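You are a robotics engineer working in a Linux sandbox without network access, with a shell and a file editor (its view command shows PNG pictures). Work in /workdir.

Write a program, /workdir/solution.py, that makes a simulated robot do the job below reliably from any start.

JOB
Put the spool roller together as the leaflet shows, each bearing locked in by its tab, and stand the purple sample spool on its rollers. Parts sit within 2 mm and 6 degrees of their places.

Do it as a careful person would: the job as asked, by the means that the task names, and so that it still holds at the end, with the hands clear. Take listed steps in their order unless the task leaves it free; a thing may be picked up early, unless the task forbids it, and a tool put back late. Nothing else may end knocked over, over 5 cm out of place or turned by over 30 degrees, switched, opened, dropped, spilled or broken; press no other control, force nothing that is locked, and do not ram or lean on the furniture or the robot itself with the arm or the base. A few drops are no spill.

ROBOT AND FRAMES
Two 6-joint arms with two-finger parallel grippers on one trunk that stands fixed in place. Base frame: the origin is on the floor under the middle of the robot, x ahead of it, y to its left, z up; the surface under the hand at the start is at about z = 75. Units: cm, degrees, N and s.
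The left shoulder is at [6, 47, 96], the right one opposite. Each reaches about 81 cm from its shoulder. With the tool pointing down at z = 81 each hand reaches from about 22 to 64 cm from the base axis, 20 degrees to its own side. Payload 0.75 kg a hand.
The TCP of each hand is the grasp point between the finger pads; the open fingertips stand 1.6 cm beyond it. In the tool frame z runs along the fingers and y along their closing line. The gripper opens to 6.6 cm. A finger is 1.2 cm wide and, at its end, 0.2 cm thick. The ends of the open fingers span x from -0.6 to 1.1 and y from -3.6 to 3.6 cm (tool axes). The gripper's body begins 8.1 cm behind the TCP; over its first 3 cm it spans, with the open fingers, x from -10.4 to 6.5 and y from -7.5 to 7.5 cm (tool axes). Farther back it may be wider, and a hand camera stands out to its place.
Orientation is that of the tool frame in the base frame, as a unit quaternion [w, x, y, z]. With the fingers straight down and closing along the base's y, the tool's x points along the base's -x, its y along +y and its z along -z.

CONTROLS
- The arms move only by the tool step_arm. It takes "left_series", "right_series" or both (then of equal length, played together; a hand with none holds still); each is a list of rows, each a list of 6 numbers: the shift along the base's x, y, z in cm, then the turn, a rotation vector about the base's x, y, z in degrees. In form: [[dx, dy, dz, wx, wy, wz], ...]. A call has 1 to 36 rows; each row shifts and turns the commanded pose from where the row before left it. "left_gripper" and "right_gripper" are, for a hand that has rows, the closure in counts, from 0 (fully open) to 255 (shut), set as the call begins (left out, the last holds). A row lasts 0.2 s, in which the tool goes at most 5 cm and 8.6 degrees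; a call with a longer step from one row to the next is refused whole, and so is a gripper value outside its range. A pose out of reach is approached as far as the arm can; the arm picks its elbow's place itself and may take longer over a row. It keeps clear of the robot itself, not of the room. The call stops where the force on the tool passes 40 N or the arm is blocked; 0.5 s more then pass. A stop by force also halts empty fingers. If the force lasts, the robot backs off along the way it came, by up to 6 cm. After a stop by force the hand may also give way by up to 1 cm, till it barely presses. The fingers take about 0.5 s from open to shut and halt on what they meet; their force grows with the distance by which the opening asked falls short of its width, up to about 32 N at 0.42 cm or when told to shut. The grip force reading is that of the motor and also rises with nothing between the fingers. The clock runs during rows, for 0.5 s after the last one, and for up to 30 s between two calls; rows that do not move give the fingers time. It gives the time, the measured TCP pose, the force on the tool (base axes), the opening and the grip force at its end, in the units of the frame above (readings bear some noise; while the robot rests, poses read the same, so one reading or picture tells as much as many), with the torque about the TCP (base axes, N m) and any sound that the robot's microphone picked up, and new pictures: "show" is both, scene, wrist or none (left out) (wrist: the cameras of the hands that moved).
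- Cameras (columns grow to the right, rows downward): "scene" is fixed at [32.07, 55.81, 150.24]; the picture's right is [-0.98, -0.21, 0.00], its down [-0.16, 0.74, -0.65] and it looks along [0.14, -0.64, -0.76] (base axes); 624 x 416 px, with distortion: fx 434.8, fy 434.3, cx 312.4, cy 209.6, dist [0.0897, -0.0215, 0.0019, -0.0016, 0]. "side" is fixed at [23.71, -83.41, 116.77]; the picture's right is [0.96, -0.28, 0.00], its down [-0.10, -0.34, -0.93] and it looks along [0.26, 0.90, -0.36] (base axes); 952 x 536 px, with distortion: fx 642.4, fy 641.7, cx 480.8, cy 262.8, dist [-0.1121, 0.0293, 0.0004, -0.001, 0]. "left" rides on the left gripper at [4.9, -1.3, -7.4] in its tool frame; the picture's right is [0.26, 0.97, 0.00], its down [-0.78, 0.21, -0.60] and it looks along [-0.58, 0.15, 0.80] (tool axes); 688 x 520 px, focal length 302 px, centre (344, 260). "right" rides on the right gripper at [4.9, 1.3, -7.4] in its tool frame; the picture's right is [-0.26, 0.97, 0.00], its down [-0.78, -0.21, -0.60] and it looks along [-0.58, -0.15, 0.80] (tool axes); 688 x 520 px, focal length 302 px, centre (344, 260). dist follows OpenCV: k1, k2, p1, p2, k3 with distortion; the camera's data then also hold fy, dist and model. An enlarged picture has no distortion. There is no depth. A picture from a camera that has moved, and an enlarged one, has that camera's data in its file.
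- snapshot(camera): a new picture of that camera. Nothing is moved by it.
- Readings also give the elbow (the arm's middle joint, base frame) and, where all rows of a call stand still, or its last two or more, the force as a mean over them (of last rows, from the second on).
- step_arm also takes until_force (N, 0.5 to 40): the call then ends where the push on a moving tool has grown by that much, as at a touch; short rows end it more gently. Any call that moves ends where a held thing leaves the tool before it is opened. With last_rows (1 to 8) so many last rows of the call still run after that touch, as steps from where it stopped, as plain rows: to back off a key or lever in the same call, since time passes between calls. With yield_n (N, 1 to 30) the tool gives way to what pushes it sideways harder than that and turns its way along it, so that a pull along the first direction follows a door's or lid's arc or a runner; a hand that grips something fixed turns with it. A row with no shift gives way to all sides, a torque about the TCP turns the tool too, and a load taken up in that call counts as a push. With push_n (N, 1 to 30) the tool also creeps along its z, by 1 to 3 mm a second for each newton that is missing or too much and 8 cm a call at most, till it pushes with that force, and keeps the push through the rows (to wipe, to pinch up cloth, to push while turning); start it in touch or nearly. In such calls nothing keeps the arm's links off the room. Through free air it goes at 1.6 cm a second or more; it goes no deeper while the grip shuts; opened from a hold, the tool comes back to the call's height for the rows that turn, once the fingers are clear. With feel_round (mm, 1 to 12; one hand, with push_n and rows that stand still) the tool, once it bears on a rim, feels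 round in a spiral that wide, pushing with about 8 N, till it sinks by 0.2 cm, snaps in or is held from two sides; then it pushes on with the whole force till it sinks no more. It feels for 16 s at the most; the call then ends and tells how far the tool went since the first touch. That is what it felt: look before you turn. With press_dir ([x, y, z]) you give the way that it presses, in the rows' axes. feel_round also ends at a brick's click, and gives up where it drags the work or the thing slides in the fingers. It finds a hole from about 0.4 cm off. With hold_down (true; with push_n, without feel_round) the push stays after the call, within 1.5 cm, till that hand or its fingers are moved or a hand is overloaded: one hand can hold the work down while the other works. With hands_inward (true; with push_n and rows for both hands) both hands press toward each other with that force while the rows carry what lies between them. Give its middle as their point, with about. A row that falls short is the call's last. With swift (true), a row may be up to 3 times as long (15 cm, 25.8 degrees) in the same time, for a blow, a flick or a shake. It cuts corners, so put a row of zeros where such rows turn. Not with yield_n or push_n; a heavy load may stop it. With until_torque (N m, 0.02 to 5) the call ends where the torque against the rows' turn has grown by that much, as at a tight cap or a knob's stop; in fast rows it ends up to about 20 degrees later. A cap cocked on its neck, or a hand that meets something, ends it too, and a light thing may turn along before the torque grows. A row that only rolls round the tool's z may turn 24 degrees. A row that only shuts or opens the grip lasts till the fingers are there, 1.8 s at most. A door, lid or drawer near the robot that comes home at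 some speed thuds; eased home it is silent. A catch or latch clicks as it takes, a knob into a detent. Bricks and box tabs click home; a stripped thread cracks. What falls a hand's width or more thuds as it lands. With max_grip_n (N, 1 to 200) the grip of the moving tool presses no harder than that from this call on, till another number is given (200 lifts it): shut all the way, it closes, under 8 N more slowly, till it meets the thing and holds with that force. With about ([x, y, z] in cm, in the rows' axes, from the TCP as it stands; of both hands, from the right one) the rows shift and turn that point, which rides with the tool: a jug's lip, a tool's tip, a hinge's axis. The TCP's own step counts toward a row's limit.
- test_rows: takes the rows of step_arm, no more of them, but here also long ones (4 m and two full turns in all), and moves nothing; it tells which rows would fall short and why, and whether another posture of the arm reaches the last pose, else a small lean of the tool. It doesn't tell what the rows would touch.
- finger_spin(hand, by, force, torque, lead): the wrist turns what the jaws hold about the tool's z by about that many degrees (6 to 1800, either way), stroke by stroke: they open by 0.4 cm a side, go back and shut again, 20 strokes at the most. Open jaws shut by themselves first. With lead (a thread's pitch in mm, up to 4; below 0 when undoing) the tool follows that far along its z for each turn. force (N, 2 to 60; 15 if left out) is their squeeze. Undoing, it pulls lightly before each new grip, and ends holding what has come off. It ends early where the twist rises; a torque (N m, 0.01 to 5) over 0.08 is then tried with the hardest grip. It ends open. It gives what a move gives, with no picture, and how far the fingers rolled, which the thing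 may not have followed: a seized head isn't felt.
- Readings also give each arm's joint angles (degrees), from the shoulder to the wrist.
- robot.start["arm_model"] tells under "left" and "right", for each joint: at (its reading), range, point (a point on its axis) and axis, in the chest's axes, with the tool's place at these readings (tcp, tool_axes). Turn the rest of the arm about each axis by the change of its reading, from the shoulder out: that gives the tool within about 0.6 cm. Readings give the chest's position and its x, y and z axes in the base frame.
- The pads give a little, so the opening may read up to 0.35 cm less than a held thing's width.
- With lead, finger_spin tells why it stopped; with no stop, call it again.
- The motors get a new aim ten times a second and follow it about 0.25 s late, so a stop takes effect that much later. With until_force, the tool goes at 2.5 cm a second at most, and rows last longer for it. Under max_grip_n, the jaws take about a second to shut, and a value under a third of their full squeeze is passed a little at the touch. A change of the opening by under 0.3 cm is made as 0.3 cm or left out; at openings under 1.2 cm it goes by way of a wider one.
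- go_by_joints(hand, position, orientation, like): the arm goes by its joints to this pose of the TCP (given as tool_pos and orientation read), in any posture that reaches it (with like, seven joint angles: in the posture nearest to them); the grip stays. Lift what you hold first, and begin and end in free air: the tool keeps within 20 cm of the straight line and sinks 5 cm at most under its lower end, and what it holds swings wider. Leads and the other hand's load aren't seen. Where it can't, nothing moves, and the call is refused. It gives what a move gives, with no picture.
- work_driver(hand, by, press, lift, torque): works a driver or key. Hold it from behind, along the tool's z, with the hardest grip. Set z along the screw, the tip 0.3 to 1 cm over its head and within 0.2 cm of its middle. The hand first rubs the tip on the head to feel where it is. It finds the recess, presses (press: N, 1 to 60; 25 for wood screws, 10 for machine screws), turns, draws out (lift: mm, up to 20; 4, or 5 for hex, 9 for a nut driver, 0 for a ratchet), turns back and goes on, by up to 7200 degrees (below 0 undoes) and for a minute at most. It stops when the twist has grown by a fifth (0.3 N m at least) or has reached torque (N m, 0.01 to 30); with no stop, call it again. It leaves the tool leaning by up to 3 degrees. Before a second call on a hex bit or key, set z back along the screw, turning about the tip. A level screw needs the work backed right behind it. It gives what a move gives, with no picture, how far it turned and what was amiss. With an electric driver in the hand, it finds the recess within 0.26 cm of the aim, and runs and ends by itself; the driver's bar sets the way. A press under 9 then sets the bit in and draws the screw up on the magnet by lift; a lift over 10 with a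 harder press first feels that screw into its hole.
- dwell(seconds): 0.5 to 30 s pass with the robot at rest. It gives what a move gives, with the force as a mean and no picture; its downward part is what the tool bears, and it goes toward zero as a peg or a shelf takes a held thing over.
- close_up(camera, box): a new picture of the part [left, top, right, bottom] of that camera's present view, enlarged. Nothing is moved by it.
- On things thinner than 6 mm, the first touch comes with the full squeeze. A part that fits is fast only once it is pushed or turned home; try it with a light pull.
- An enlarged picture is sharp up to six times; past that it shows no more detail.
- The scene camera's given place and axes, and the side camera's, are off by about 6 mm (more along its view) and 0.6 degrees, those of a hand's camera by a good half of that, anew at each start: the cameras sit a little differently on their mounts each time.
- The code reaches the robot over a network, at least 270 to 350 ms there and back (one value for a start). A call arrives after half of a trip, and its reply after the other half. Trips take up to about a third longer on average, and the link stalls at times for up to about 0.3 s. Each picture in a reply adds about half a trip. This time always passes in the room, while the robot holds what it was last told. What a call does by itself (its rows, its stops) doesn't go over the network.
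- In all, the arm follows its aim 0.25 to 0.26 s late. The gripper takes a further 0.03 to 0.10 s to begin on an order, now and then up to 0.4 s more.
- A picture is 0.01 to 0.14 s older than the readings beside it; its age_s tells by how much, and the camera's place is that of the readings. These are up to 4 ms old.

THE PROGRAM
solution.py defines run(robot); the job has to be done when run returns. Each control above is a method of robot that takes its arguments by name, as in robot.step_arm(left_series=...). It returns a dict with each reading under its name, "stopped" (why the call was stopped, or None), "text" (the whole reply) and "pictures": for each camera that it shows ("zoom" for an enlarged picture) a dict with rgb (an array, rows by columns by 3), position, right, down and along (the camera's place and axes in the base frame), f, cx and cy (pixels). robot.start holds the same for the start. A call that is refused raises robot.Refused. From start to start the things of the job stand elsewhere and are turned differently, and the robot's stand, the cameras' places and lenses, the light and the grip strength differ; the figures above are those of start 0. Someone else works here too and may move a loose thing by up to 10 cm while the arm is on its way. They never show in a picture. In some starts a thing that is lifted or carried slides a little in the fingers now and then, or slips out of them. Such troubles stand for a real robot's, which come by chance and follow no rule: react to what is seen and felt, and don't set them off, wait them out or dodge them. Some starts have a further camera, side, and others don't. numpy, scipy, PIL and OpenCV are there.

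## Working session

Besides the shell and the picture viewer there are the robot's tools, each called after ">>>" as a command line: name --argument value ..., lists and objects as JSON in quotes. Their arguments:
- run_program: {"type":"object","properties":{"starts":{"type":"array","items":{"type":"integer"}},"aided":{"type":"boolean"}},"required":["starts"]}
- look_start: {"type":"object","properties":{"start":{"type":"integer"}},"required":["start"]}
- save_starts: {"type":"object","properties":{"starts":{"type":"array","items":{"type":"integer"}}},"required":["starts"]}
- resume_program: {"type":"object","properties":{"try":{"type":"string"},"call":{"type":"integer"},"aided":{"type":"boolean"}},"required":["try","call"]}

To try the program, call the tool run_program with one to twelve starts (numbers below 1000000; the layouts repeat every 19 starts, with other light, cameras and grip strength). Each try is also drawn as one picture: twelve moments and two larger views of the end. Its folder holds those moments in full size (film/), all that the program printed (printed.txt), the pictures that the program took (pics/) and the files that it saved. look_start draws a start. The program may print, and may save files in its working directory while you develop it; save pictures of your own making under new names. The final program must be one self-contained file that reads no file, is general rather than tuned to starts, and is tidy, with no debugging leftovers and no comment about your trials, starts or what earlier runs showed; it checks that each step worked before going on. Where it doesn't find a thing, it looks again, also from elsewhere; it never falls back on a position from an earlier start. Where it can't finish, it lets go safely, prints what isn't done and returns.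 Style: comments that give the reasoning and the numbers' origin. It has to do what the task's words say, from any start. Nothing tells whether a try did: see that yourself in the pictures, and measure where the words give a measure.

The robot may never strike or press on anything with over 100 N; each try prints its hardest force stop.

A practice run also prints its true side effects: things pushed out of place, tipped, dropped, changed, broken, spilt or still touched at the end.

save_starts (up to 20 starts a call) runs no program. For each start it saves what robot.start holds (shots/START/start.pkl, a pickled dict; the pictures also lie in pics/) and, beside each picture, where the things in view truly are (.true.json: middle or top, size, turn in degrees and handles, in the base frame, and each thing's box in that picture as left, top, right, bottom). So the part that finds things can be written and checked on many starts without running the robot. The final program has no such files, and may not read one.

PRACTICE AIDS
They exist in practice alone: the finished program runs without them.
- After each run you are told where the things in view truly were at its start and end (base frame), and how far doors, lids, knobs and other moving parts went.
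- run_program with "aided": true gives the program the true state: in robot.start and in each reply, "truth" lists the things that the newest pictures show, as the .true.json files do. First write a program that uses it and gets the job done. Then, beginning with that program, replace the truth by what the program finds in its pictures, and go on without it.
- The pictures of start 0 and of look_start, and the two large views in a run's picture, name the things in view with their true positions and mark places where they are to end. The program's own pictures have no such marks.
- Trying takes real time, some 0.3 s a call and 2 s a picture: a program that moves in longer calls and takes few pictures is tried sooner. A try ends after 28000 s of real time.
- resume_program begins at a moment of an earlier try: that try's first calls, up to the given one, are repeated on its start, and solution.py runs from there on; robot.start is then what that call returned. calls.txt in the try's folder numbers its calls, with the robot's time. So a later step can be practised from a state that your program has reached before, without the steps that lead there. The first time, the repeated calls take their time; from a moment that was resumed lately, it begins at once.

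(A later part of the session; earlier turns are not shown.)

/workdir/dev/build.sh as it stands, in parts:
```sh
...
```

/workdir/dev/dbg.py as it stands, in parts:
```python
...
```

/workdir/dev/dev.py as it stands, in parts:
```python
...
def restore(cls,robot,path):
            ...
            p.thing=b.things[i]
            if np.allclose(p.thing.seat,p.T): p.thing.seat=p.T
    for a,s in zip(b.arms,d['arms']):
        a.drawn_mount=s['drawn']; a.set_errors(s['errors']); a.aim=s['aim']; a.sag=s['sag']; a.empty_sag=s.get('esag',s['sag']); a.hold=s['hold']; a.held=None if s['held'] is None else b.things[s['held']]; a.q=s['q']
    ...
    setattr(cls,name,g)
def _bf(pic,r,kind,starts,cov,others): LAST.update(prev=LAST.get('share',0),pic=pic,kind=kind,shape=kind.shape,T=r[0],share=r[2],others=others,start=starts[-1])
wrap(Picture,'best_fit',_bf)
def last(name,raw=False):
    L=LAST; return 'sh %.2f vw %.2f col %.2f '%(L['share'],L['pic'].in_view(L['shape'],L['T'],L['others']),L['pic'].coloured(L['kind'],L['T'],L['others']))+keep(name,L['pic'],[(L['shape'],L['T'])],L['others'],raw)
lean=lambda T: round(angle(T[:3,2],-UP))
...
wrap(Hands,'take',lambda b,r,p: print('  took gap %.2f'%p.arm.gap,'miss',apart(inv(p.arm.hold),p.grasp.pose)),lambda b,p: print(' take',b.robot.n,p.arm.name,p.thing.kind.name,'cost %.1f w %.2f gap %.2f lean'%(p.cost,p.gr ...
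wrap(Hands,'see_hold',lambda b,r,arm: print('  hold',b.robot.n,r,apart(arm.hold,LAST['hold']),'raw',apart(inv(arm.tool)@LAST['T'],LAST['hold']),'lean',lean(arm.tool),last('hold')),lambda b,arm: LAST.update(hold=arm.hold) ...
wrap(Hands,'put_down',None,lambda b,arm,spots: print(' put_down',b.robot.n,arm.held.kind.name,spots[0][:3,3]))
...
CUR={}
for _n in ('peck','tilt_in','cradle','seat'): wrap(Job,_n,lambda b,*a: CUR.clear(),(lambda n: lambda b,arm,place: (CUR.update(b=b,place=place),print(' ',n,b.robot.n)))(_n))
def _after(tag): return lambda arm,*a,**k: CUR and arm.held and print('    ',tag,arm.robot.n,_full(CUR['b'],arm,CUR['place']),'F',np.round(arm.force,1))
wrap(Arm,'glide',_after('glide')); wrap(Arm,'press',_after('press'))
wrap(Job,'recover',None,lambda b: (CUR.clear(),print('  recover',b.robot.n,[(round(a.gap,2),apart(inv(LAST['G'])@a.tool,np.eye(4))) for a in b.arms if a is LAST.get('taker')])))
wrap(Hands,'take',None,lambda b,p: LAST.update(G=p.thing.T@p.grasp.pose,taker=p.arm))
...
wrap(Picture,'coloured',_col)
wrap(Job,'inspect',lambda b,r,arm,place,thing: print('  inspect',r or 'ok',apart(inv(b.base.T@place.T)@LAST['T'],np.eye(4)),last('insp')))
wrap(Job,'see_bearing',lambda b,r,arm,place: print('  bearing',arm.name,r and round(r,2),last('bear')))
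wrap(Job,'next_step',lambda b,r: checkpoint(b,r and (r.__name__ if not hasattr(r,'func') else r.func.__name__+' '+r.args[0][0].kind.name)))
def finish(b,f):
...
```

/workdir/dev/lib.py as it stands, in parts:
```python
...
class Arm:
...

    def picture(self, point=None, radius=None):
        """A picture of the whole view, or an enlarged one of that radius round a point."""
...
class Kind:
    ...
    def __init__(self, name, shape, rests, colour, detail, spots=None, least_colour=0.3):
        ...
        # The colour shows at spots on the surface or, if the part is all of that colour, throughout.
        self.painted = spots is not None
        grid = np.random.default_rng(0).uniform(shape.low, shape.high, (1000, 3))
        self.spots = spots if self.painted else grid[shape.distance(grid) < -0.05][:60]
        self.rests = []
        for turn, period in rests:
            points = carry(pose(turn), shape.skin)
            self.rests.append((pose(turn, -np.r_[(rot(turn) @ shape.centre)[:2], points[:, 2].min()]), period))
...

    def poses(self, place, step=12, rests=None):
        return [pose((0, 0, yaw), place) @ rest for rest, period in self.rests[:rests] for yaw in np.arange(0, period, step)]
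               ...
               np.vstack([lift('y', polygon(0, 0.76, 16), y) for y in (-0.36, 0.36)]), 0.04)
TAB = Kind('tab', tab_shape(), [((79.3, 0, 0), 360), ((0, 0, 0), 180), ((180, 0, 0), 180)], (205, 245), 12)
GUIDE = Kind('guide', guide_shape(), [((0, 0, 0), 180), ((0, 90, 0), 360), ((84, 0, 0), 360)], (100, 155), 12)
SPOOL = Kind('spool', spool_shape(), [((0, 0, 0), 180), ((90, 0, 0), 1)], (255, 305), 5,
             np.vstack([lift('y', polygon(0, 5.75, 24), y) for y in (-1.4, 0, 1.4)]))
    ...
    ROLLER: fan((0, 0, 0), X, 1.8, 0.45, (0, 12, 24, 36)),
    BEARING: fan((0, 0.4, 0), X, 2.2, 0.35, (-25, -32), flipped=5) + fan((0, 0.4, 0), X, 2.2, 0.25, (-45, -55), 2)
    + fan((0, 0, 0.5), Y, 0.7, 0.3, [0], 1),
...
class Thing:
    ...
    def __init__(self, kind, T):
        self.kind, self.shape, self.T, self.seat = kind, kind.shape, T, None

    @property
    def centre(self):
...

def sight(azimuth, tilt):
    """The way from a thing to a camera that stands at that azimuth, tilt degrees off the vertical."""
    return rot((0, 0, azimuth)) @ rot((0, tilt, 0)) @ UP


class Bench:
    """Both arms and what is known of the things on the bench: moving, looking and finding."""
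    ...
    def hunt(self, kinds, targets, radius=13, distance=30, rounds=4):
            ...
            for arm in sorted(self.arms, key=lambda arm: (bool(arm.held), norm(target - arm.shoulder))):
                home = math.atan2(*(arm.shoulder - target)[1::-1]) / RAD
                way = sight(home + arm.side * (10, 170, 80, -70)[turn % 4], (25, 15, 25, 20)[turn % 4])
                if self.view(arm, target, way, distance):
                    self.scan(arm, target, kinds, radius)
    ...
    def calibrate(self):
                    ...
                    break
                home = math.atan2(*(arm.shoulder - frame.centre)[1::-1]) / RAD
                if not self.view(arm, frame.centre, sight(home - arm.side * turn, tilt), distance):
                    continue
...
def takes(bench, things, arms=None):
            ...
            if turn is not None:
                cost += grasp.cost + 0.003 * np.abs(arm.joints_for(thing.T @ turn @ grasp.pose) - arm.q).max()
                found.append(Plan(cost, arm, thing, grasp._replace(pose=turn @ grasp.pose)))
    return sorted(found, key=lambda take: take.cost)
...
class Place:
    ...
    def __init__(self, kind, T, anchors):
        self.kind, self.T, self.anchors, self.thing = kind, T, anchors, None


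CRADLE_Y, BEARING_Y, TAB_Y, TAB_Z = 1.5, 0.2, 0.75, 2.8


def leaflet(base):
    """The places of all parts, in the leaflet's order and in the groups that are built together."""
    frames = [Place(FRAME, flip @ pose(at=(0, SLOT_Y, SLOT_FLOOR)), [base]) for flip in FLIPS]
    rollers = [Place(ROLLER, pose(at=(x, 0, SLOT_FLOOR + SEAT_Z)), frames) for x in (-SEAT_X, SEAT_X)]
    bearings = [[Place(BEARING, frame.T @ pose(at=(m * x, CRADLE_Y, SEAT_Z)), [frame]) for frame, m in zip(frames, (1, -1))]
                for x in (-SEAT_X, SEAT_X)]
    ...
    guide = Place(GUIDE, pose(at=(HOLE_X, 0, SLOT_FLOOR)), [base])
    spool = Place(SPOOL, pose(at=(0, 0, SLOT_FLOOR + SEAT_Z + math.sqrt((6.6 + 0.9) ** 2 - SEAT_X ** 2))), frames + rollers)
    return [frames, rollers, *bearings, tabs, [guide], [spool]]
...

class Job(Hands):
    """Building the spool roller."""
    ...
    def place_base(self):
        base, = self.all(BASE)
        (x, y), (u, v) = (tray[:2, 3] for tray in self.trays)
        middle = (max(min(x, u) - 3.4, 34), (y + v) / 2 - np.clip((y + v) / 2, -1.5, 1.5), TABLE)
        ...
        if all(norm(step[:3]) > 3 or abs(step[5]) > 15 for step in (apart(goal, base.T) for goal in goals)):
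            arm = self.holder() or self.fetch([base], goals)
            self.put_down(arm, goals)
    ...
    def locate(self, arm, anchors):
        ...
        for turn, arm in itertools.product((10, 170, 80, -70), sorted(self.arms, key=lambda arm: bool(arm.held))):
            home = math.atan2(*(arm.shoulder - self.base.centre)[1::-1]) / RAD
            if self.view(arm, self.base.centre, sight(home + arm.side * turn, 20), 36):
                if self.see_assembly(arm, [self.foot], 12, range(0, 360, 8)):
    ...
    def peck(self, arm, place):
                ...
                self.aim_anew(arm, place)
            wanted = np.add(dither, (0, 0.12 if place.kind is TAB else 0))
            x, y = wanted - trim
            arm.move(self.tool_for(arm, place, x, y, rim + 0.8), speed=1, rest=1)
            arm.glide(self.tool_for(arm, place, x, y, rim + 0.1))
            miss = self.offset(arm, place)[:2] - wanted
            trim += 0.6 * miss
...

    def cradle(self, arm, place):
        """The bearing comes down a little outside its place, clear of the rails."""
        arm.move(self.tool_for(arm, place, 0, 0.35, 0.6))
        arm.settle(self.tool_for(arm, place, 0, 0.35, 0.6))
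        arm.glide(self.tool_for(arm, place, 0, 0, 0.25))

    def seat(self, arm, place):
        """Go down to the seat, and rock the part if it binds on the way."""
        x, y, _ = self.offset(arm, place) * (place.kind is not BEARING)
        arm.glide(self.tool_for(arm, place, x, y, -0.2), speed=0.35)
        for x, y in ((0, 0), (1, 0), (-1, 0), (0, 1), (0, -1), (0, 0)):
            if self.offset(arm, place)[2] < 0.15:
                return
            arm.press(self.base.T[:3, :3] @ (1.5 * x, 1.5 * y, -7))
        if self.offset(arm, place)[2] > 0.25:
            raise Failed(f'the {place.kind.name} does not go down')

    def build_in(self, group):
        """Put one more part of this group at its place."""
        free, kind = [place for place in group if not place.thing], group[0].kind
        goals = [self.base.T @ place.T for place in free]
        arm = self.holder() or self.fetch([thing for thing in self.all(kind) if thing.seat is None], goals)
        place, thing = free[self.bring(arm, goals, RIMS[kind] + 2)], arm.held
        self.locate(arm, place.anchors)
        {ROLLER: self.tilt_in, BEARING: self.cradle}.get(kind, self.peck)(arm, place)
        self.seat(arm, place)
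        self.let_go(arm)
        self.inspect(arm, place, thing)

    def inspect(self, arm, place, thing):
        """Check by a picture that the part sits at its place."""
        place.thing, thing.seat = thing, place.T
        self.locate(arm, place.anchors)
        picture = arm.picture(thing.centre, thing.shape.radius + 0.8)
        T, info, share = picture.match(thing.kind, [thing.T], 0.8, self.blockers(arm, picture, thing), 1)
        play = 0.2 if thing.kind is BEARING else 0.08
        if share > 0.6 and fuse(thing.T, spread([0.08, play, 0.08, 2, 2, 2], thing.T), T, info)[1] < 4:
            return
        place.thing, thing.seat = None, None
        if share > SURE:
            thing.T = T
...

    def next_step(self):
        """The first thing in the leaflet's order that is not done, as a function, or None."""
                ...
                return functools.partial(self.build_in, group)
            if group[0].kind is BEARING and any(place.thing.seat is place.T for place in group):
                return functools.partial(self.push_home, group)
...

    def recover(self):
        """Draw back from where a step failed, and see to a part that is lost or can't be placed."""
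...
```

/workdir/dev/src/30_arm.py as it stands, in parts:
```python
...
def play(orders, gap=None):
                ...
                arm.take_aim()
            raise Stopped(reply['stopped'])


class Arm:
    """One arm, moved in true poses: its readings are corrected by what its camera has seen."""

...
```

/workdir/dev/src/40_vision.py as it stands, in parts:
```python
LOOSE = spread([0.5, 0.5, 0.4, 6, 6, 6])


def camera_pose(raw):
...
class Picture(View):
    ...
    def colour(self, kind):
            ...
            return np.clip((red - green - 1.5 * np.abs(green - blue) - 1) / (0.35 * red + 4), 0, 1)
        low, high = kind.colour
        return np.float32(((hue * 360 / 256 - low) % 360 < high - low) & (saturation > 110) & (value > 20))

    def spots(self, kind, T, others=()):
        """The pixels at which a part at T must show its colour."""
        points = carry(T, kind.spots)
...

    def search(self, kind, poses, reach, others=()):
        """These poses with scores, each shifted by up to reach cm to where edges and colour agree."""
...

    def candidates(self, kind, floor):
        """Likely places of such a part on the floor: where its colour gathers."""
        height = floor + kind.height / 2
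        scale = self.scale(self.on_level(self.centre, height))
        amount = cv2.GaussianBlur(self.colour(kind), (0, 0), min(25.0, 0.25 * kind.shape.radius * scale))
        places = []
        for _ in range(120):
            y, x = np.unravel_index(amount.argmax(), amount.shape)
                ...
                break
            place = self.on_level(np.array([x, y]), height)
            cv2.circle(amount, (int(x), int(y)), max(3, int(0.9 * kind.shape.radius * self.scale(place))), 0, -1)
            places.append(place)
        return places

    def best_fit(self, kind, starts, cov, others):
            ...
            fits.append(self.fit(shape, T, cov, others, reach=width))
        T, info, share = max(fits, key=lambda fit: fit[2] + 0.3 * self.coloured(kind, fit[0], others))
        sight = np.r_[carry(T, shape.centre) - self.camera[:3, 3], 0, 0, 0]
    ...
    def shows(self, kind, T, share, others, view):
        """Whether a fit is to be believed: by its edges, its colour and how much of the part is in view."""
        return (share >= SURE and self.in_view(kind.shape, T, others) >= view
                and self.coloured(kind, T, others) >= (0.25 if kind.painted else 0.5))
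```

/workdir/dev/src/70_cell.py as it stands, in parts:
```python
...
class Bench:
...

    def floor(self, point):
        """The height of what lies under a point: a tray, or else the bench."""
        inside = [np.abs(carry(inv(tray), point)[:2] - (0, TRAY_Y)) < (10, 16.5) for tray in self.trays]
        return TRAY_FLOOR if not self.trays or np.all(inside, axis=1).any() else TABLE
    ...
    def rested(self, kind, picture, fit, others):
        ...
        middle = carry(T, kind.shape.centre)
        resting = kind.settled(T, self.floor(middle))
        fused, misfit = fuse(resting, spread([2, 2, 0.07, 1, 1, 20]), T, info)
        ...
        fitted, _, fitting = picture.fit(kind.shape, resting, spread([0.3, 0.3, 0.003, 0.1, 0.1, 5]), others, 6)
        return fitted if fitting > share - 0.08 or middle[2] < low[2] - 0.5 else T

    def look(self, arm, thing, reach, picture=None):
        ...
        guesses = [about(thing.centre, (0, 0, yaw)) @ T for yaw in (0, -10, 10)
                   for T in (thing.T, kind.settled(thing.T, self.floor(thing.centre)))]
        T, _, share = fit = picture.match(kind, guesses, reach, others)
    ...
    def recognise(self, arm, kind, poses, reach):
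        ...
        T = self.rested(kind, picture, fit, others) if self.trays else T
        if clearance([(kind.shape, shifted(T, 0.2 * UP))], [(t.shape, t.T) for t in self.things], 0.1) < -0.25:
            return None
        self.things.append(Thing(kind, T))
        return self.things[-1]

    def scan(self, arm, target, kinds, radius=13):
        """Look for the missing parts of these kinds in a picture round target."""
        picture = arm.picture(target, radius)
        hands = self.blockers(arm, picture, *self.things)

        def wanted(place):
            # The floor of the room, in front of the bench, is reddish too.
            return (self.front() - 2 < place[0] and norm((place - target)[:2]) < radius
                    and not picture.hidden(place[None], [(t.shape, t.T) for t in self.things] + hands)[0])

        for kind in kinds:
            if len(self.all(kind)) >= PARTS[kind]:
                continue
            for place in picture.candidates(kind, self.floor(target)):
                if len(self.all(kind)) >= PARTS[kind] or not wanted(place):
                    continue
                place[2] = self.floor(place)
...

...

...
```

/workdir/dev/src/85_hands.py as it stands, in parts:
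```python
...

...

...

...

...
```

View /tmp/m.png

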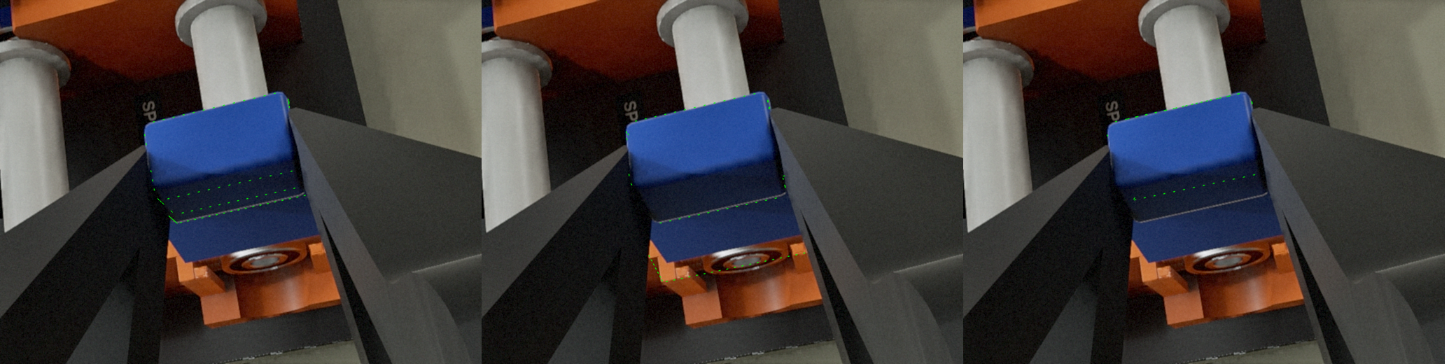

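```bash
cd /workdir/dev; cp -r src src_bak2; cat > e.py <<'E'
from ed import sub
# --- vision
sub('40','''        low, high = kind.colour
        return np.float32(((hue * 360 / 256 - low) % 360 < high - low) & (saturation > 110) & (value > 20))
''','''        low, high = kind.colour
        # Glare pales a face. Orange gets no allowance for that: the floor of the room is a pale orange.
        least = 110 - 0.25 * value * (kind.colour != ORANGE)
        return np.float32(((hue * 360 / 256 - low) % 360 < high - low) & (saturation > least) & (value > 20))
''')
sub('40','LOOSE = spread([0.5, 0.5, 0.4, 6, 6, 6])\n','LOOSE = spread([0.5, 0.5, 0.4, 6, 6, 6])\nORANGE, GREEN, BLUE, PURPLE = (4, 32), (100, 155), (205, 245), (255, 305)\n')
sub('40','''    def search(self, kind''','''    def spill(self, kind, T, others):
        """How much of a band 1.5 mm outside the part's silhouette has its colour too."""
        _, pixels, normals = self.outline(kind.shape, T, others, 300)
        width = max(3.0, 0.15 * self.scale(carry(T, kind.shape.centre)))
        band = np.vstack([pixels + width * normals, pixels - width * normals])
        band = band[((band > 0) & (band < VIEW - 1)).all(1)]
        alike = [(kind.shape, T), *self.fingers] + [body for body in others if body[0] is kind.shape]
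        x, y = band[~self.hidden(self.camera[:3, 3] + 99 * self.rays(band), alike)].astype(int).T
        return self.colour(kind)[y, x].sum() / (len(x) + 1)

    def merit(self, kind, fit, others):
        """How good a fit is: edges alone can't tell a face of a part from the whole of it."""
        T, _, share = fit
        return share + 0.3 * self.coloured(kind, T, others) - 0.5 * self.spill(kind, T, others)

    def search(self, kind''')
sub('40','''        T, info, share = max(fits, key=lambda fit: fit[2] + 0.3 * self.coloured(kind, fit[0], others))''',
'''        T, info, share = max(fits, key=lambda fit: self.merit(kind, fit, others))''')
sub('40','''        return (share >= SURE and self.in_view(kind.shape, T, others) >= view
                and self.coloured(kind, T, others) >= (0.25 if kind.painted else 0.5))''',
'''        return (share >= SURE and self.in_view(kind.shape, T, others) >= view
                and self.coloured(kind, T, others) >= (0.25 if kind.painted else 0.45)
                and (kind.colour not in (GREEN, BLUE) or self.spill(kind, T, others) < 0.2))''')
sub('40','''    def candidates(self, kind, floor):
        """Likely places of such a part on the floor: where its colour gathers."""
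        height = floor + kind.height / 2
''','''    def candidates(self, kind):
        """The pixels at which such a part is likely: where its colour gathers."""
        height = TRAY_FLOOR + kind.height / 2
''')
sub('40','''        places = []
        for _ in range(120):''','''        pixels = []
        for _ in range(120):''')
sub('40','''            place = self.on_level(np.array([x, y]), height)
            cv2.circle(amount, (int(x), int(y)), max(3, int(0.9 * kind.shape.radius * self.scale(place))), 0, -1)
            places.append(place)
        return places''','''            pixels.append(np.array([x, y]))
            size = kind.shape.radius * self.scale(self.on_level(pixels[-1], height))
            cv2.circle(amount, (int(x), int(y)), max(3, int(0.9 * size)), 0, -1)
        return pixels''')
# --- kinds
sub('50','''        self.painted = spots is not None
        grid = np.random.default_rng(0).uniform(shape.low, shape.high, (1000, 3))
        self.spots = spots if self.painted else grid[shape.distance(grid) < -0.05][:60]
''','''        grid = np.random.default_rng(0).uniform(shape.low, shape.high, (1000, 3))
        self.inside = grid[shape.distance(grid) < -0.05][:60]
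        self.painted = spots is not None
        self.spots = spots if self.painted else self.inside
''')
for a,b in (('(4, 32)','ORANGE'),('(205, 245)','BLUE'),('(100, 155)','GREEN'),('(255, 305)','PURPLE')): sub('50',a,b)
sub('50','''    def poses(self, place''','''    def overlaps(self, T, bodies):
        """Whether the part at T would share much of its room with one of the bodies."""
        return any(np.mean(shape.distance(carry(inv(U) @ T, self.inside)) < 0) > 0.3 for shape, U in bodies)

    def poses(self, place''')
sub('50','''        self.kind, self.shape, self.T, self.seat = kind, kind.shape, T, None
''','''        self.kind, self.shape, self.T, self.seat = kind, kind.shape, T, None
        self.tried = []
''')
sub('50','fan((0, 0.4, 0), X, 2.2, 0.35, (-25, -32), flipped=5)','fan((0, 0.46, 0), X, 2.2, 0.35, (-25, -32), flipped=5)')
# --- bench
sub('70','''    def floor(self, point):
        """The height of what lies under a point: a tray, or else the bench."""
''','''    def floor(self, point, kind):
        """The height of what lies under such a part at a point: the base, a tray, or else the bench."""
        if kind is not BASE and any(np.abs(carry(inv(base.T), point)[:2]).max() < 6.5 for base in self.all(BASE)):
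            return TABLE + BASE_TOP
''')
sub('70','kind.settled(T, self.floor(middle))','kind.settled(T, self.floor(middle, kind))')
sub('70','''        return fitted if fitting > share - 0.08 or middle[2] < low[2] - 0.5 else T''',
'''        as_good = fitting > share - 0.08 and picture.shows(kind, fitted, fitting, others, 0.35) and not kind.overlaps(fitted, others)
        return fitted if as_good or middle[2] < low[2] - 0.5 else T''')
sub('70','self.floor(thing.centre)))]','self.floor(thing.centre, kind)))]')
sub('70','''        if clearance([(kind.shape, shifted(T, 0.2 * UP))], [(t.shape, t.T) for t in self.things], 0.1) < -0.25:
            return None
''','''        # A part that lines up with a known one of its kind is that one, seen again.
        beyond = 2 * carry(T, kind.inside) - picture.camera[:3, 3]
        if (picture.hidden(beyond, [(t.shape, t.T) for t in self.all(kind)]).mean() > 0.35
                or kind.overlaps(T, [(t.shape, t.T) for t in self.things])):
            return None
''')
s=open('src/70_cell.py').read()
a=s.index('    def scan('); b=s.index('    def missing(')
s=s[:a]+'''    def scan(self, arm, target, kinds, radius=13):
        """Look for the missing parts of these kinds in a picture round target."""
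        picture = arm.picture(target, radius)
        hands = self.blockers(arm, picture, *self.things)
        for kind in self.missing(kinds):
            for pixel in picture.candidates(kind):
                floor = self.floor(picture.on_level(pixel, TABLE + BASE_TOP + kind.height / 2), kind)
                middle = picture.on_level(pixel, floor + kind.height / 2)
                # The floor of the room, in front of the bench, is reddish too.
                if (not self.missing([kind]) or middle[0] < self.front() - 2 or norm((middle - target)[:2]) > radius
                        or picture.hidden(middle[None], [(t.shape, t.T) for t in self.things] + hands)[0]):
                    continue
                others = self.blockers(arm, picture)
                T, _, share = picture.match(kind, kind.poses((*middle[:2], floor)), 0.6 * kind.shape.radius + 0.4, others)
                if (share > 0.55 and picture.in_view(kind.shape, T, others) > 0.3
                        and picture.coloured(kind, T, others) > (0.1 if kind.painted else 0.45)):
                    poses = kind.poses((*carry(T, kind.shape.centre)[:2], floor))
                    self.recognise(arm, kind, [T] + poses, 0.3 * kind.shape.radius + 0.5)

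'''+s[b:]
a=s.index('    def survey(')
s=s[:a]+'''    def survey(self):
        """Find all parts that are missing: on the trays, and the base between them."""
        between = (self.trays[0][:3, 3] + self.trays[1][:3, 3]) / 2
        for tray in self.trays[::-1]:
            self.hunt(PARTS, [carry(tray, (0, y, 1)) for y in (21, 9)], rounds=1)
        self.hunt([BASE], [between + (x, y, 1) for x, y in ((6, 0), (14, 0), (6, 7), (6, -7))], 18, 34)
        targets = [carry(tray, (0, y, 1)) for tray in self.trays[::-1] for y in (10, 22)]
        if not self.hunt(PARTS, targets):
            self.hunt(PARTS, [t + (x, 0, 0) for t in [between] + targets for x in (-9, 9)], rounds=2)
        if self.missing():
            raise Failed('not to be found: ' + ', '.join(kind.name for kind in self.missing()))


'''
s=s.replace('(10, 170, 80, -70)[turn % 4], (25, 15, 25, 20)[turn % 4]','(-45, 135, 10, 80)[turn], 25')
open('src/70_cell.py','w').write(s)
# --- plan
sub('80','''                cost += grasp.cost + 0.003 * np.abs(arm.joints_for(thing.T @ turn @ grasp.pose) - arm.q).max()
''','''                T = thing.T @ turn @ grasp.pose
                # What has been tried on this thing before, and so did not serve, comes last.
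                cost += 3 * sum(norm(apart(T, tried)[3:]) < 10 for tried in thing.tried)
                cost += grasp.cost + 0.003 * np.abs(arm.joints_for(T) - arm.q).max()
''')
sub('80','CRADLE_Y, BEARING_Y, TAB_Y, TAB_Z = 1.5,','CRADLE_Y, BEARING_Y, TAB_Y, TAB_Z = 1.45,')
sub('80','(6.6 + 0.9) ** 2','(6.47 + 0.9) ** 2')
# --- arm
sub('30','''            raise Stopped(reply['stopped'])
''','''            raise Stopped(reply['stopped'])
        # Friction alone shows as up to 15 N, and no step here needs more than 10 N besides.
        if max(norm(arm.force) for arm in orders) > 28:
            raise Stopped('the hand presses on something')
''')
# --- hands
s=open('src/85_hands.py').read()
s=s.replace('''    def fetch(self, things, goals):
        """Take one of the things so that it can be put at one of the goals; gives the arm."""
        for _ in range(6):
            plan''','''    def loose(self, kind):
        return [thing for thing in self.all(kind) if thing.seat is None]

    def fetch(self, kind, goals):
        """Take a loose part of this kind so that it can be put at one of the goals; gives the arm."""
        for _ in range(6):
            if not self.loose(kind):
                self.survey()
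            things = self.loose(kind)
            plan''')
s=s.replace('''                raise Failed(f'no grasp suits the {things[0].kind.name}')''','''                self.find_again(things[0])
                raise Failed(f'no grasp suits the {kind.name}')''')
s=s.replace("{things[0].kind.name} does not come","{kind.name} does not come")
s=s.replace('''        T = thing.T @ grasp.pose
        if norm''','''        T = thing.T @ grasp.pose
        thing.tried.append(T)
        if norm''')
s=s.replace('''< 0.1 + 0.5 * (not thing.kind.painted):''','''< (0.1 if thing.kind.painted else 0.5):''')
a=s.index('        T, info, share = picture.best_fit(kind, [T0], cov'); b=s.index('        if share < 0.6:')
s=s[:a]+'''        fit = picture.best_fit(kind, [T0], cov, arm.fingers())
        if picture.merit(kind, fit, arm.fingers()) < 1.1:
            slid = [pads @ pose((0, turn, 0), (x, 0, z)) @ inv(pads) @ T0 for turn in (0, -9, 9, -18, 18, -30, 30)
                    for x, z in ((0, 0), (-0.4, 0), (0.4, 0), (0, 0.5))]
            other = picture.best_fit(kind, slid, cov, arm.fingers())
            if picture.merit(kind, other, arm.fingers()) > picture.merit(kind, fit, arm.fingers()) + 0.08:
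                fit = other
        T, info, share = fit
'''+s[b:]
a=s.index('    def let_go('); b=s.index('    def put_down(')
s=s[:a]+'''    def let_go(self, arm):
        """Ease off, open as far as there is room, and draw back: the hand strays by up to 4 mm as it starts."""
        thing = arm.held
        arm.put_off()
        arm.press(np.zeros(3))
        T, others = arm.tool, self.bodies(thing)
        gaps = [arm.grasp.gap + more for more in (0, 0.6, 1.2) if arm.grasp.gap + more <= OPEN]
        arm.grip(max(gaps, key=lambda gap: 0.1 * gap + min(0.3, clearance(arm.fingers(T, gap), others))))
        if thing.kind is BEARING:
            # Straight up, so that a finger that brushes it does not draw it off its cradle.
            arm.move(shifted(T, 2 * UP), speed=0.5, rest=0)
        arm.move(back_off(T, HOVER), speed=1.2)
        arm.grip(OPEN)

'''+s[b:]
open('src/85_hands.py','w').write(s)
E
python3 e.py && grep -n "floor(" src/*.py
```

```text
src/70_cell.py:29:    def floor(self, point, kind):
src/70_cell.py:102:        resting = kind.settled(T, self.floor(middle, kind))
src/70_cell.py:118:                   for T in (thing.T, kind.settled(thing.T, self.floor(thing.centre, kind)))]
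src/70_cell.py:177:                floor = self.floor(picture.on_level(pixel, TABLE + BASE_TOP + kind.height / 2), kind)
src/90_job.py:240:                thing.T = thing.kind.settled(thing.T, self.floor(thing.centre))
```

```bash
cd /workdir/dev; cat > e.py <<'E'
from ed import sub
s=open('src/90_job.py').read()
def cut(a,b,new):
    global s
    i=s.index(a); j=s.index(b,i) if b else len(s); s=s[:i]+new+s[j:]
s=s.replace('''class Job(Hands):''','''class Pusher:
    """One hand's shut fingertips before a bearing. Places are where the bearing's middle would be if it touched them."""

    def __init__(self, arm, axis):
        self.arm, self.axis, self.trim = arm, axis, np.zeros(3)
        self.stance = min(PUSHES, key=lambda P: strain(arm, axis @ P))

    def tool(self, *at):
        return self.axis @ pose(at=at) @ self.stance

    @property
    def tip(self):
        return (inv(self.axis) @ self.arm.tool @ inv(self.stance))[:3, 3]


def push(pushers, step, height, force):
    """Move both tips in by step, and press with force besides; gives their mean distance from the frames' middles."""
    play({p.arm: p.arm.pressing(p.tool(*(p.trim + (0, p.tip[1] - step, height))), -force * p.axis[:3, 1]) for p in pushers})
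    for p in pushers:
        p.trim -= (p.tip - height * UP) * (0.6, 0, 0.5)
    return np.mean([p.tip[1] for p in pushers])


class Job(Hands):''')
s=s.replace('self.fetch([base], goals)','self.fetch(BASE, goals)')
s=s.replace('''        base, = self.all(BASE)
''','''        if self.missing([BASE]):
            self.survey()
        base, = self.all(BASE)
''')
s=s.replace('''            wanted = np.add(dither, (0, 0.12 if place.kind is TAB else 0))
            x, y = wanted - trim''','''            x, y = dither - trim''').replace('[:2] - wanted','[:2] - dither')
cut('    def cradle(','    def next_step(','''    def cradle(self, arm, place):
        """The bearing comes down outside the rails, and goes in between them once the cradle has centred it."""
        arm.move(self.tool_for(arm, place, 0, 0.55, 2.2), rest=1)
        arm.move(self.tool_for(arm, place, 0, 0.45, 0.6), speed=0.8)
        arm.settle(self.tool_for(arm, place, 0, 0.45, 0.6))
        arm.glide(self.tool_for(arm, place, 0, 0.2, 0.05))
        arm.glide(self.tool_for(arm, place, 0, 0, 0))

    def corner_in(self, arm, place):
        """One corner of the blade dips in first and finds the frame's face and its post; then the other follows."""
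        def tool(side, x, y, z, tilt):
            return self.tool_for(arm, place, x * side, y, z, motion=about((1.5 * side, 0, 0), (0, tilt * side, 0)))

        side = min((1, -1), key=lambda side: strain(arm, tool(side, 0, 0, 2, 16)))
        arm.move(tool(side, -0.5, 0.35, 2.9, 16), speed=1.5)
        arm.settle(tool(side, -0.5, 0.35, 2.9, 16), carry(arm.hold, (1.5 * side, 0, 0)))
        for step in ((-0.5, 0.35, 1.85, 16), (-0.5, -0.15, 1.85, 16), (0.25, -0.12, 1.85, 16), (0.2, -0.1, 1.85, 0), (0.05, 0, 1.3, 0)):
            arm.glide(tool(side, *step), speed=0.35)
        if self.offset(arm, place)[2] > 1.7:
            raise Failed('the tab does not go in')

    def seat(self, arm, place):
        """Go down to the seat in steps too short to build up much force, and rock the part if it binds."""
        x, y, top = self.offset(arm, place)
        for z in np.linspace(top, -0.2, 1 + math.ceil(abs(top + 0.2) / 0.8))[1:]:
            arm.glide(self.tool_for(arm, place, x, y, z), speed=0.35)
            if self.offset(arm, place)[2] > z + 0.45:
                break
        for x, y in ((0, 0), (1, 0), (-1, 0), (0, 1), (0, -1), (0, 0)):
            if self.offset(arm, place)[2] < 0.15:
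                return
            arm.press(self.base.T[:3, :3] @ (1.5 * x, 1.5 * y, -6))
        if self.offset(arm, place)[2] > 0.25:
            raise Failed(f'the {place.kind.name} does not go down')

    def build_in(self, group):
        """Put one more part of this group at its place."""
        free, kind = [place for place in group if not place.thing], group[0].kind
        goals = [self.base.T @ place.T for place in free]
        arm = self.holder() or self.fetch(kind, goals)
        place, thing = free[self.bring(arm, goals, RIMS[kind] + 2)], arm.held
        self.locate(arm, place.anchors)
        {ROLLER: self.tilt_in, BEARING: self.cradle, TAB: self.corner_in}.get(kind, self.peck)(arm, place)
        self.seat(arm, place)
        self.let_go(arm)
        place.thing, thing.seat = thing, place.T
        self.inspect(arm, place)

    def sits(self, arm, place):
        """Whether a picture shows the part at its place; a bearing may be anywhere along its cradle."""
        thing, kind, T0 = place.thing, place.kind, self.base.T @ place.T
        picture = arm.picture(thing.centre, thing.shape.radius + 1.1)
        others = self.blockers(arm, picture, thing)
        slides, play = (np.arange(BEARING_Y, 1.9, 0.27) - CRADLE_Y, 2.0) if kind is BEARING else ([0], 0.08)
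        fit = picture.best_fit(kind, [T0 @ pose(at=y * Y) for y in slides], spread([0.05, 0.1, 0.05, 2, 2, 2], T0), others)
        T, misfit = fuse(T0, spread([0.08, play, 0.08, 2, 2, 2], T0), *fit[:2])
        if misfit > 4 or not picture.shows(kind, fit[0], fit[2], others, 0.3):
            return False
        if kind is BEARING:
            thing.seat = place.T @ pose(at=Y * carry(inv(T0), T[:3, 3]))
            self.set_base(self.base.T)
        return True

    def inspect(self, arm, place):
        """Check that a part sits at its place, from other sides too if need be; else note where it is."""
        thing = place.thing
        for turn in (None, -40, 10):
            if turn is not None:
                arm = min(self.arms, key=lambda arm: norm(thing.centre - arm.shoulder))
                self.view(arm, thing.centre, arm.sight(thing.centre, turn, 38), 14 + 2 * thing.shape.radius)
            self.locate(arm, place.anchors)
            if self.sits(arm, place):
                return
        place.thing, thing.seat = None, None
        if not self.look(arm, thing, 1.5):
            self.find_again(thing)
        raise Failed(f'the {thing.kind.name} does not sit right')

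    def push_home(self, pair):
        """Push two facing bearings in with both hands at once, so that the base stays where it is."""
        pair, pushers = sorted(pair, key=lambda place: -place.thing.centre[1]), []
        for arm, place in zip(self.arms, pair):
            self.travel(arm, Pusher(arm, self.axis(place)).tool(0, 4.5, 2.8), alone=False)
            self.inspect(arm, place)
            pushers.append(Pusher(arm, self.axis(place)))
        for p, place in zip(pushers, pair):
            self.travel(p.arm, p.tool(0, 4.5, 2.8), alone=False)
            p.arm.move(p.tool(0, place.out + 1.6, 0.8), gap=0, rest=3)
            p.arm.move(p.tool(0, place.out + 0.55, 0), speed=1)
            p.arm.settle(p.tool(0, place.out + 0.55, 0))
        # A bearing is short for its width and cants like a drawer; it comes free when the push lets up.
        for height, force in ((0, 1), (0.12, 2), (-0.06, 3.5), (0.06, 5)):
            least, idle = math.inf, 0
            while idle < 2:
                out = push(pushers, 0.3 if 1.2 < least < math.inf else 0.14, height, force if idle else 0.3)
                least, idle = min(least, out), idle + 1 if out > least - 0.04 else 0
            push(pushers, -0.3, height, 0)
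            if least < BEARING_Y - 0.03:
                break
        for p in pushers:
            p.arm.glide(p.tool(0, max(1.5, p.tip[1] + 0.5), 0.3), speed=0.5)
            p.arm.move(p.tool(0, 4.5, 2.8))
            p.arm.grip(OPEN)
        for place in itertools.chain(*self.groups):
            if place.kind is BEARING and place.thing:
                self.inspect(min(self.arms, key=lambda arm: norm(place.thing.centre - arm.shoulder)), place)
        if not all(place.home for place in pair):
            raise Failed('a bearing does not go home')

    def axis(self, place):
        return self.base.T @ place.T @ pose(at=-CRADLE_Y * Y)

''')
s=s.replace("if group[0].kind is BEARING and any(place.thing.seat is place.T for place in group):","if not all(place.home for place in group):")
cut('    def recover(',None,'''    def recover(self, failures):
        """Draw back from where a step failed, and see to a part that is lost or can't be placed."""
        for arm in self.arms:
            thing = arm.held
            if clearance(arm.body(arm.tool, arm.gap), self.bodies()) < 1:
                arm.move(shifted(arm.tool, 3 * UP) if thing else back_off(arm.tool, 4), speed=1)
            if thing and arm.gap < arm.grasp.width / 2:
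                arm.put_off()
                thing.T = thing.kind.settled(thing.T, self.floor(thing.centre, thing.kind))
                self.find_again(thing)
            elif thing and failures % 3 == 0:
                self.put_down(arm, free_spots(self, thing, 1 if thing.kind is TAB else None))

    def work(self):
        failures = 0
        while step := self.next_step():
            try:
                if failures:
                    self.recover(failures)
                step()
                failures = 0
            except (Failed, Stopped, self.robot.Refused) as trouble:
                print('Trying again:', trouble)
                failures += 1
                if failures > 7:
                    raise
''')
s=s.replace('''            home = math.atan2(*(arm.shoulder - self.base.centre)[1::-1]) / RAD
            if self.view(arm, self.base.centre, sight(home + arm.side * turn, 20), 36):''','''            if self.view(arm, self.base.centre, arm.sight(self.base.centre, turn, 20), 36):''')
open('src/90_job.py','w').write(s)
sub('80','''        self.kind, self.T, self.anchors, self.thing = kind, T, anchors, None
''','''        self.kind, self.T, self.anchors, self.thing = kind, T, anchors, None

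    @property
    def out(self):
        """How far out from the middle of its frame a bearing sits."""
        return CRADLE_Y + (inv(self.T) @ self.thing.seat)[1, 3]

    @property
    def home(self):
        return self.kind is not BEARING or self.out < BEARING_Y + 0.08
''')
sub('70','''def sight(azimuth, tilt):
    """The way from a thing to a camera that stands at that azimuth, tilt degrees off the vertical."""
    return rot((0, 0, azimuth)) @ rot((0, tilt, 0)) @ UP


''','')
sub('70','''                home = math.atan2(*(arm.shoulder - target)[1::-1]) / RAD
                way = sight(home + arm.side * (-45, 135, 10, 80)[turn], 25)
                if self.view(arm, target, way, distance):''','''                if self.view(arm, target, arm.sight(target, (-45, 135, 10, 80)[turn], 25), distance):''')
sub('70','''                home = math.atan2(*(arm.shoulder - frame.centre)[1::-1]) / RAD
                if not self.view(arm, frame.centre, sight(home - arm.side * turn, tilt), distance):''','''                if not self.view(arm, frame.centre, arm.sight(frame.centre, -turn, tilt), distance):''')
sub('30','''    def picture(self, point''','''    def sight(self, point, turn, tilt):
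        """A way from point to the camera: tilt off the vertical, and turned inward from the way to the shoulder."""
        x, y, _ = self.shoulder - point
        return rot((0, 0, math.atan2(y, x) / RAD + self.side * turn)) @ rot((0, tilt, 0)) @ UP

    def picture(self, point''')
# dev
sub('dev.py',"for _n in ('peck','tilt_in','cradle','seat')","for _n in ('peck','tilt_in','cradle','seat','corner_in')")
sub('dev.py',"wrap(Job,'recover',None,lambda b: (","wrap(Job,'recover',None,lambda b,n: (")
d=open('dev.py').read()
i=d.index("wrap(Job,'inspect'"); j=d.index("wrap(Job,'next_step'")
d=d[:i]+'''wrap(Job,'sits',lambda b,r,arm,place: print('  sits',b.robot.n,arm.name,place.kind.name,r,apart(inv(b.base.T@place.T)@LAST['T'],np.eye(4)),'out %.2f'%place.out if place.kind is BEARING else '',last('sits')))
_push=push
def push(ps,step,height,force):
    r=_push(ps,step,height,force); print('     push',step,height,force,'-> %.2f'%r,*[p.tip for p in ps],*[np.round(p.arm.force,1) for p in ps]); return r
'''+d[j:]
d=d.replace("""def _bf(pic,r,kind,starts,cov,others): LAST""","""def _bf(pic,r,kind,starts,cov,others):
    if len(starts)==28: LAST['alt']=(round(r[2],2),round(pic.merit(kind,r,others),2)); return
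    LAST['alt']=''; LAST""")
d=d.replace("'sh %.2f vw %.2f col %.2f '%(L['share'],","'sp %.2f sh %.2f vw %.2f col %.2f '%(L['pic'].spill(L['kind'],L['T'],L['others']),L['share'],")
d=d.replace("'lean',lean(arm.tool),last('hold'))","'lean',lean(arm.tool),LAST['alt'],last('hold'))")
d=d.replace("            if np.allclose(p.thing.seat,p.T): p.thing.seat=p.T\n","")
open('dev.py','w').write(d)
E
python3 e.py && ./build.sh dbg.py quiet.py dev.py full.py && python3 -m pyflakes lib.py; python3 x.py | head -3; grep -n 'sight(' src/*.py
```

```text
757 0 0.95 [-0.06 -0.02  0.1   0.03  0.    0.02] 0.76
757 -10 0.7 [ -0.41   0.04  -0.36  -0.98 -10.75  -0.5 ] 0.73
757 10 0.81 [ 0.05 -0.16  0.71  1.95  6.52  1.51] 0.78
src/30_arm.py:203:    def sight(self, point, turn, tilt):
src/70_cell.py:194:                if self.view(arm, target, arm.sight(target, (-45, 135, 10, 80)[turn], 25), distance):
src/70_cell.py:229:                if not self.view(arm, frame.centre, arm.sight(frame.centre, -turn, tilt), distance):
src/90_job.py:93:            if self.view(arm, self.base.centre, arm.sight(self.base.centre, turn, 20), 36):
src/90_job.py:214:                self.view(arm, thing.centre, arm.sight(thing.centre, turn, 38), 14 + 2 * thing.shape.radius)
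python3.13: No module named pyflakes
```

```bash
cd /workdir/dev; cat >> dev.py <<'E'
NF=[0]
def _abort(b,n):
    NF[0]+=1
    if NF[0]>7 or n>4 or b.robot.t>2300: raise SystemError('dev abort')
wrap(Job,'recover',None,_abort)
E
./build.sh dbg.py quiet.py dev.py full.py; cat > lint.py <<'E'
import ast,builtins,sys
src=open(sys.argv[1] if sys.argv[1:] else 'lib.py').read(); t=ast.parse(src)
defined=set(dir(builtins)); attrs=set(); used=[]; uattr=[]
for n in ast.walk(t):
    if isinstance(n,(ast.FunctionDef,ast.ClassDef)): defined.add(n.name); attrs.add(n.name)
    elif isinstance(n,ast.arg): defined.add(n.arg)
    elif isinstance(n,ast.Name): (defined.add(n.id) if not isinstance(n.ctx,ast.Load) else used.append(n))
    elif isinstance(n,ast.alias): defined.add((n.asname or n.name).split('.')[0])
    elif isinstance(n,ast.ExceptHandler) and n.name: defined.add(n.name)
    elif isinstance(n,ast.Attribute): (attrs.add(n.attr) if not isinstance(n.ctx,ast.Load) else uattr.append(n))
print('undefined',{(n.id,n.lineno) for n in used if n.id not in defined})
print('attrs',{(n.attr,n.lineno) for n in uattr if isinstance(n.value,ast.Name) and n.value.id in('self','arm','picture','place','thing','kind','p','bench') and n.attr not in attrs|{'face'}})
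names={n.id for n in used}|{n.attr for n in uattr}
print('unused',[n.name for n in ast.walk(t) if isinstance(n,(ast.FunctionDef,ast.ClassDef)) and n.name not in names and not n.name.startswith('__')],
 [x.id for n in t.body if isinstance(n,ast.Assign) for x in ast.walk(n) if isinstance(x,ast.Name) and isinstance(x.ctx,ast.Store) and x.id not in names])
E
python3 lint.py
```

```text
undefined set()
attrs set()
unused ['Job', 'calibrate', 'work'] []
```

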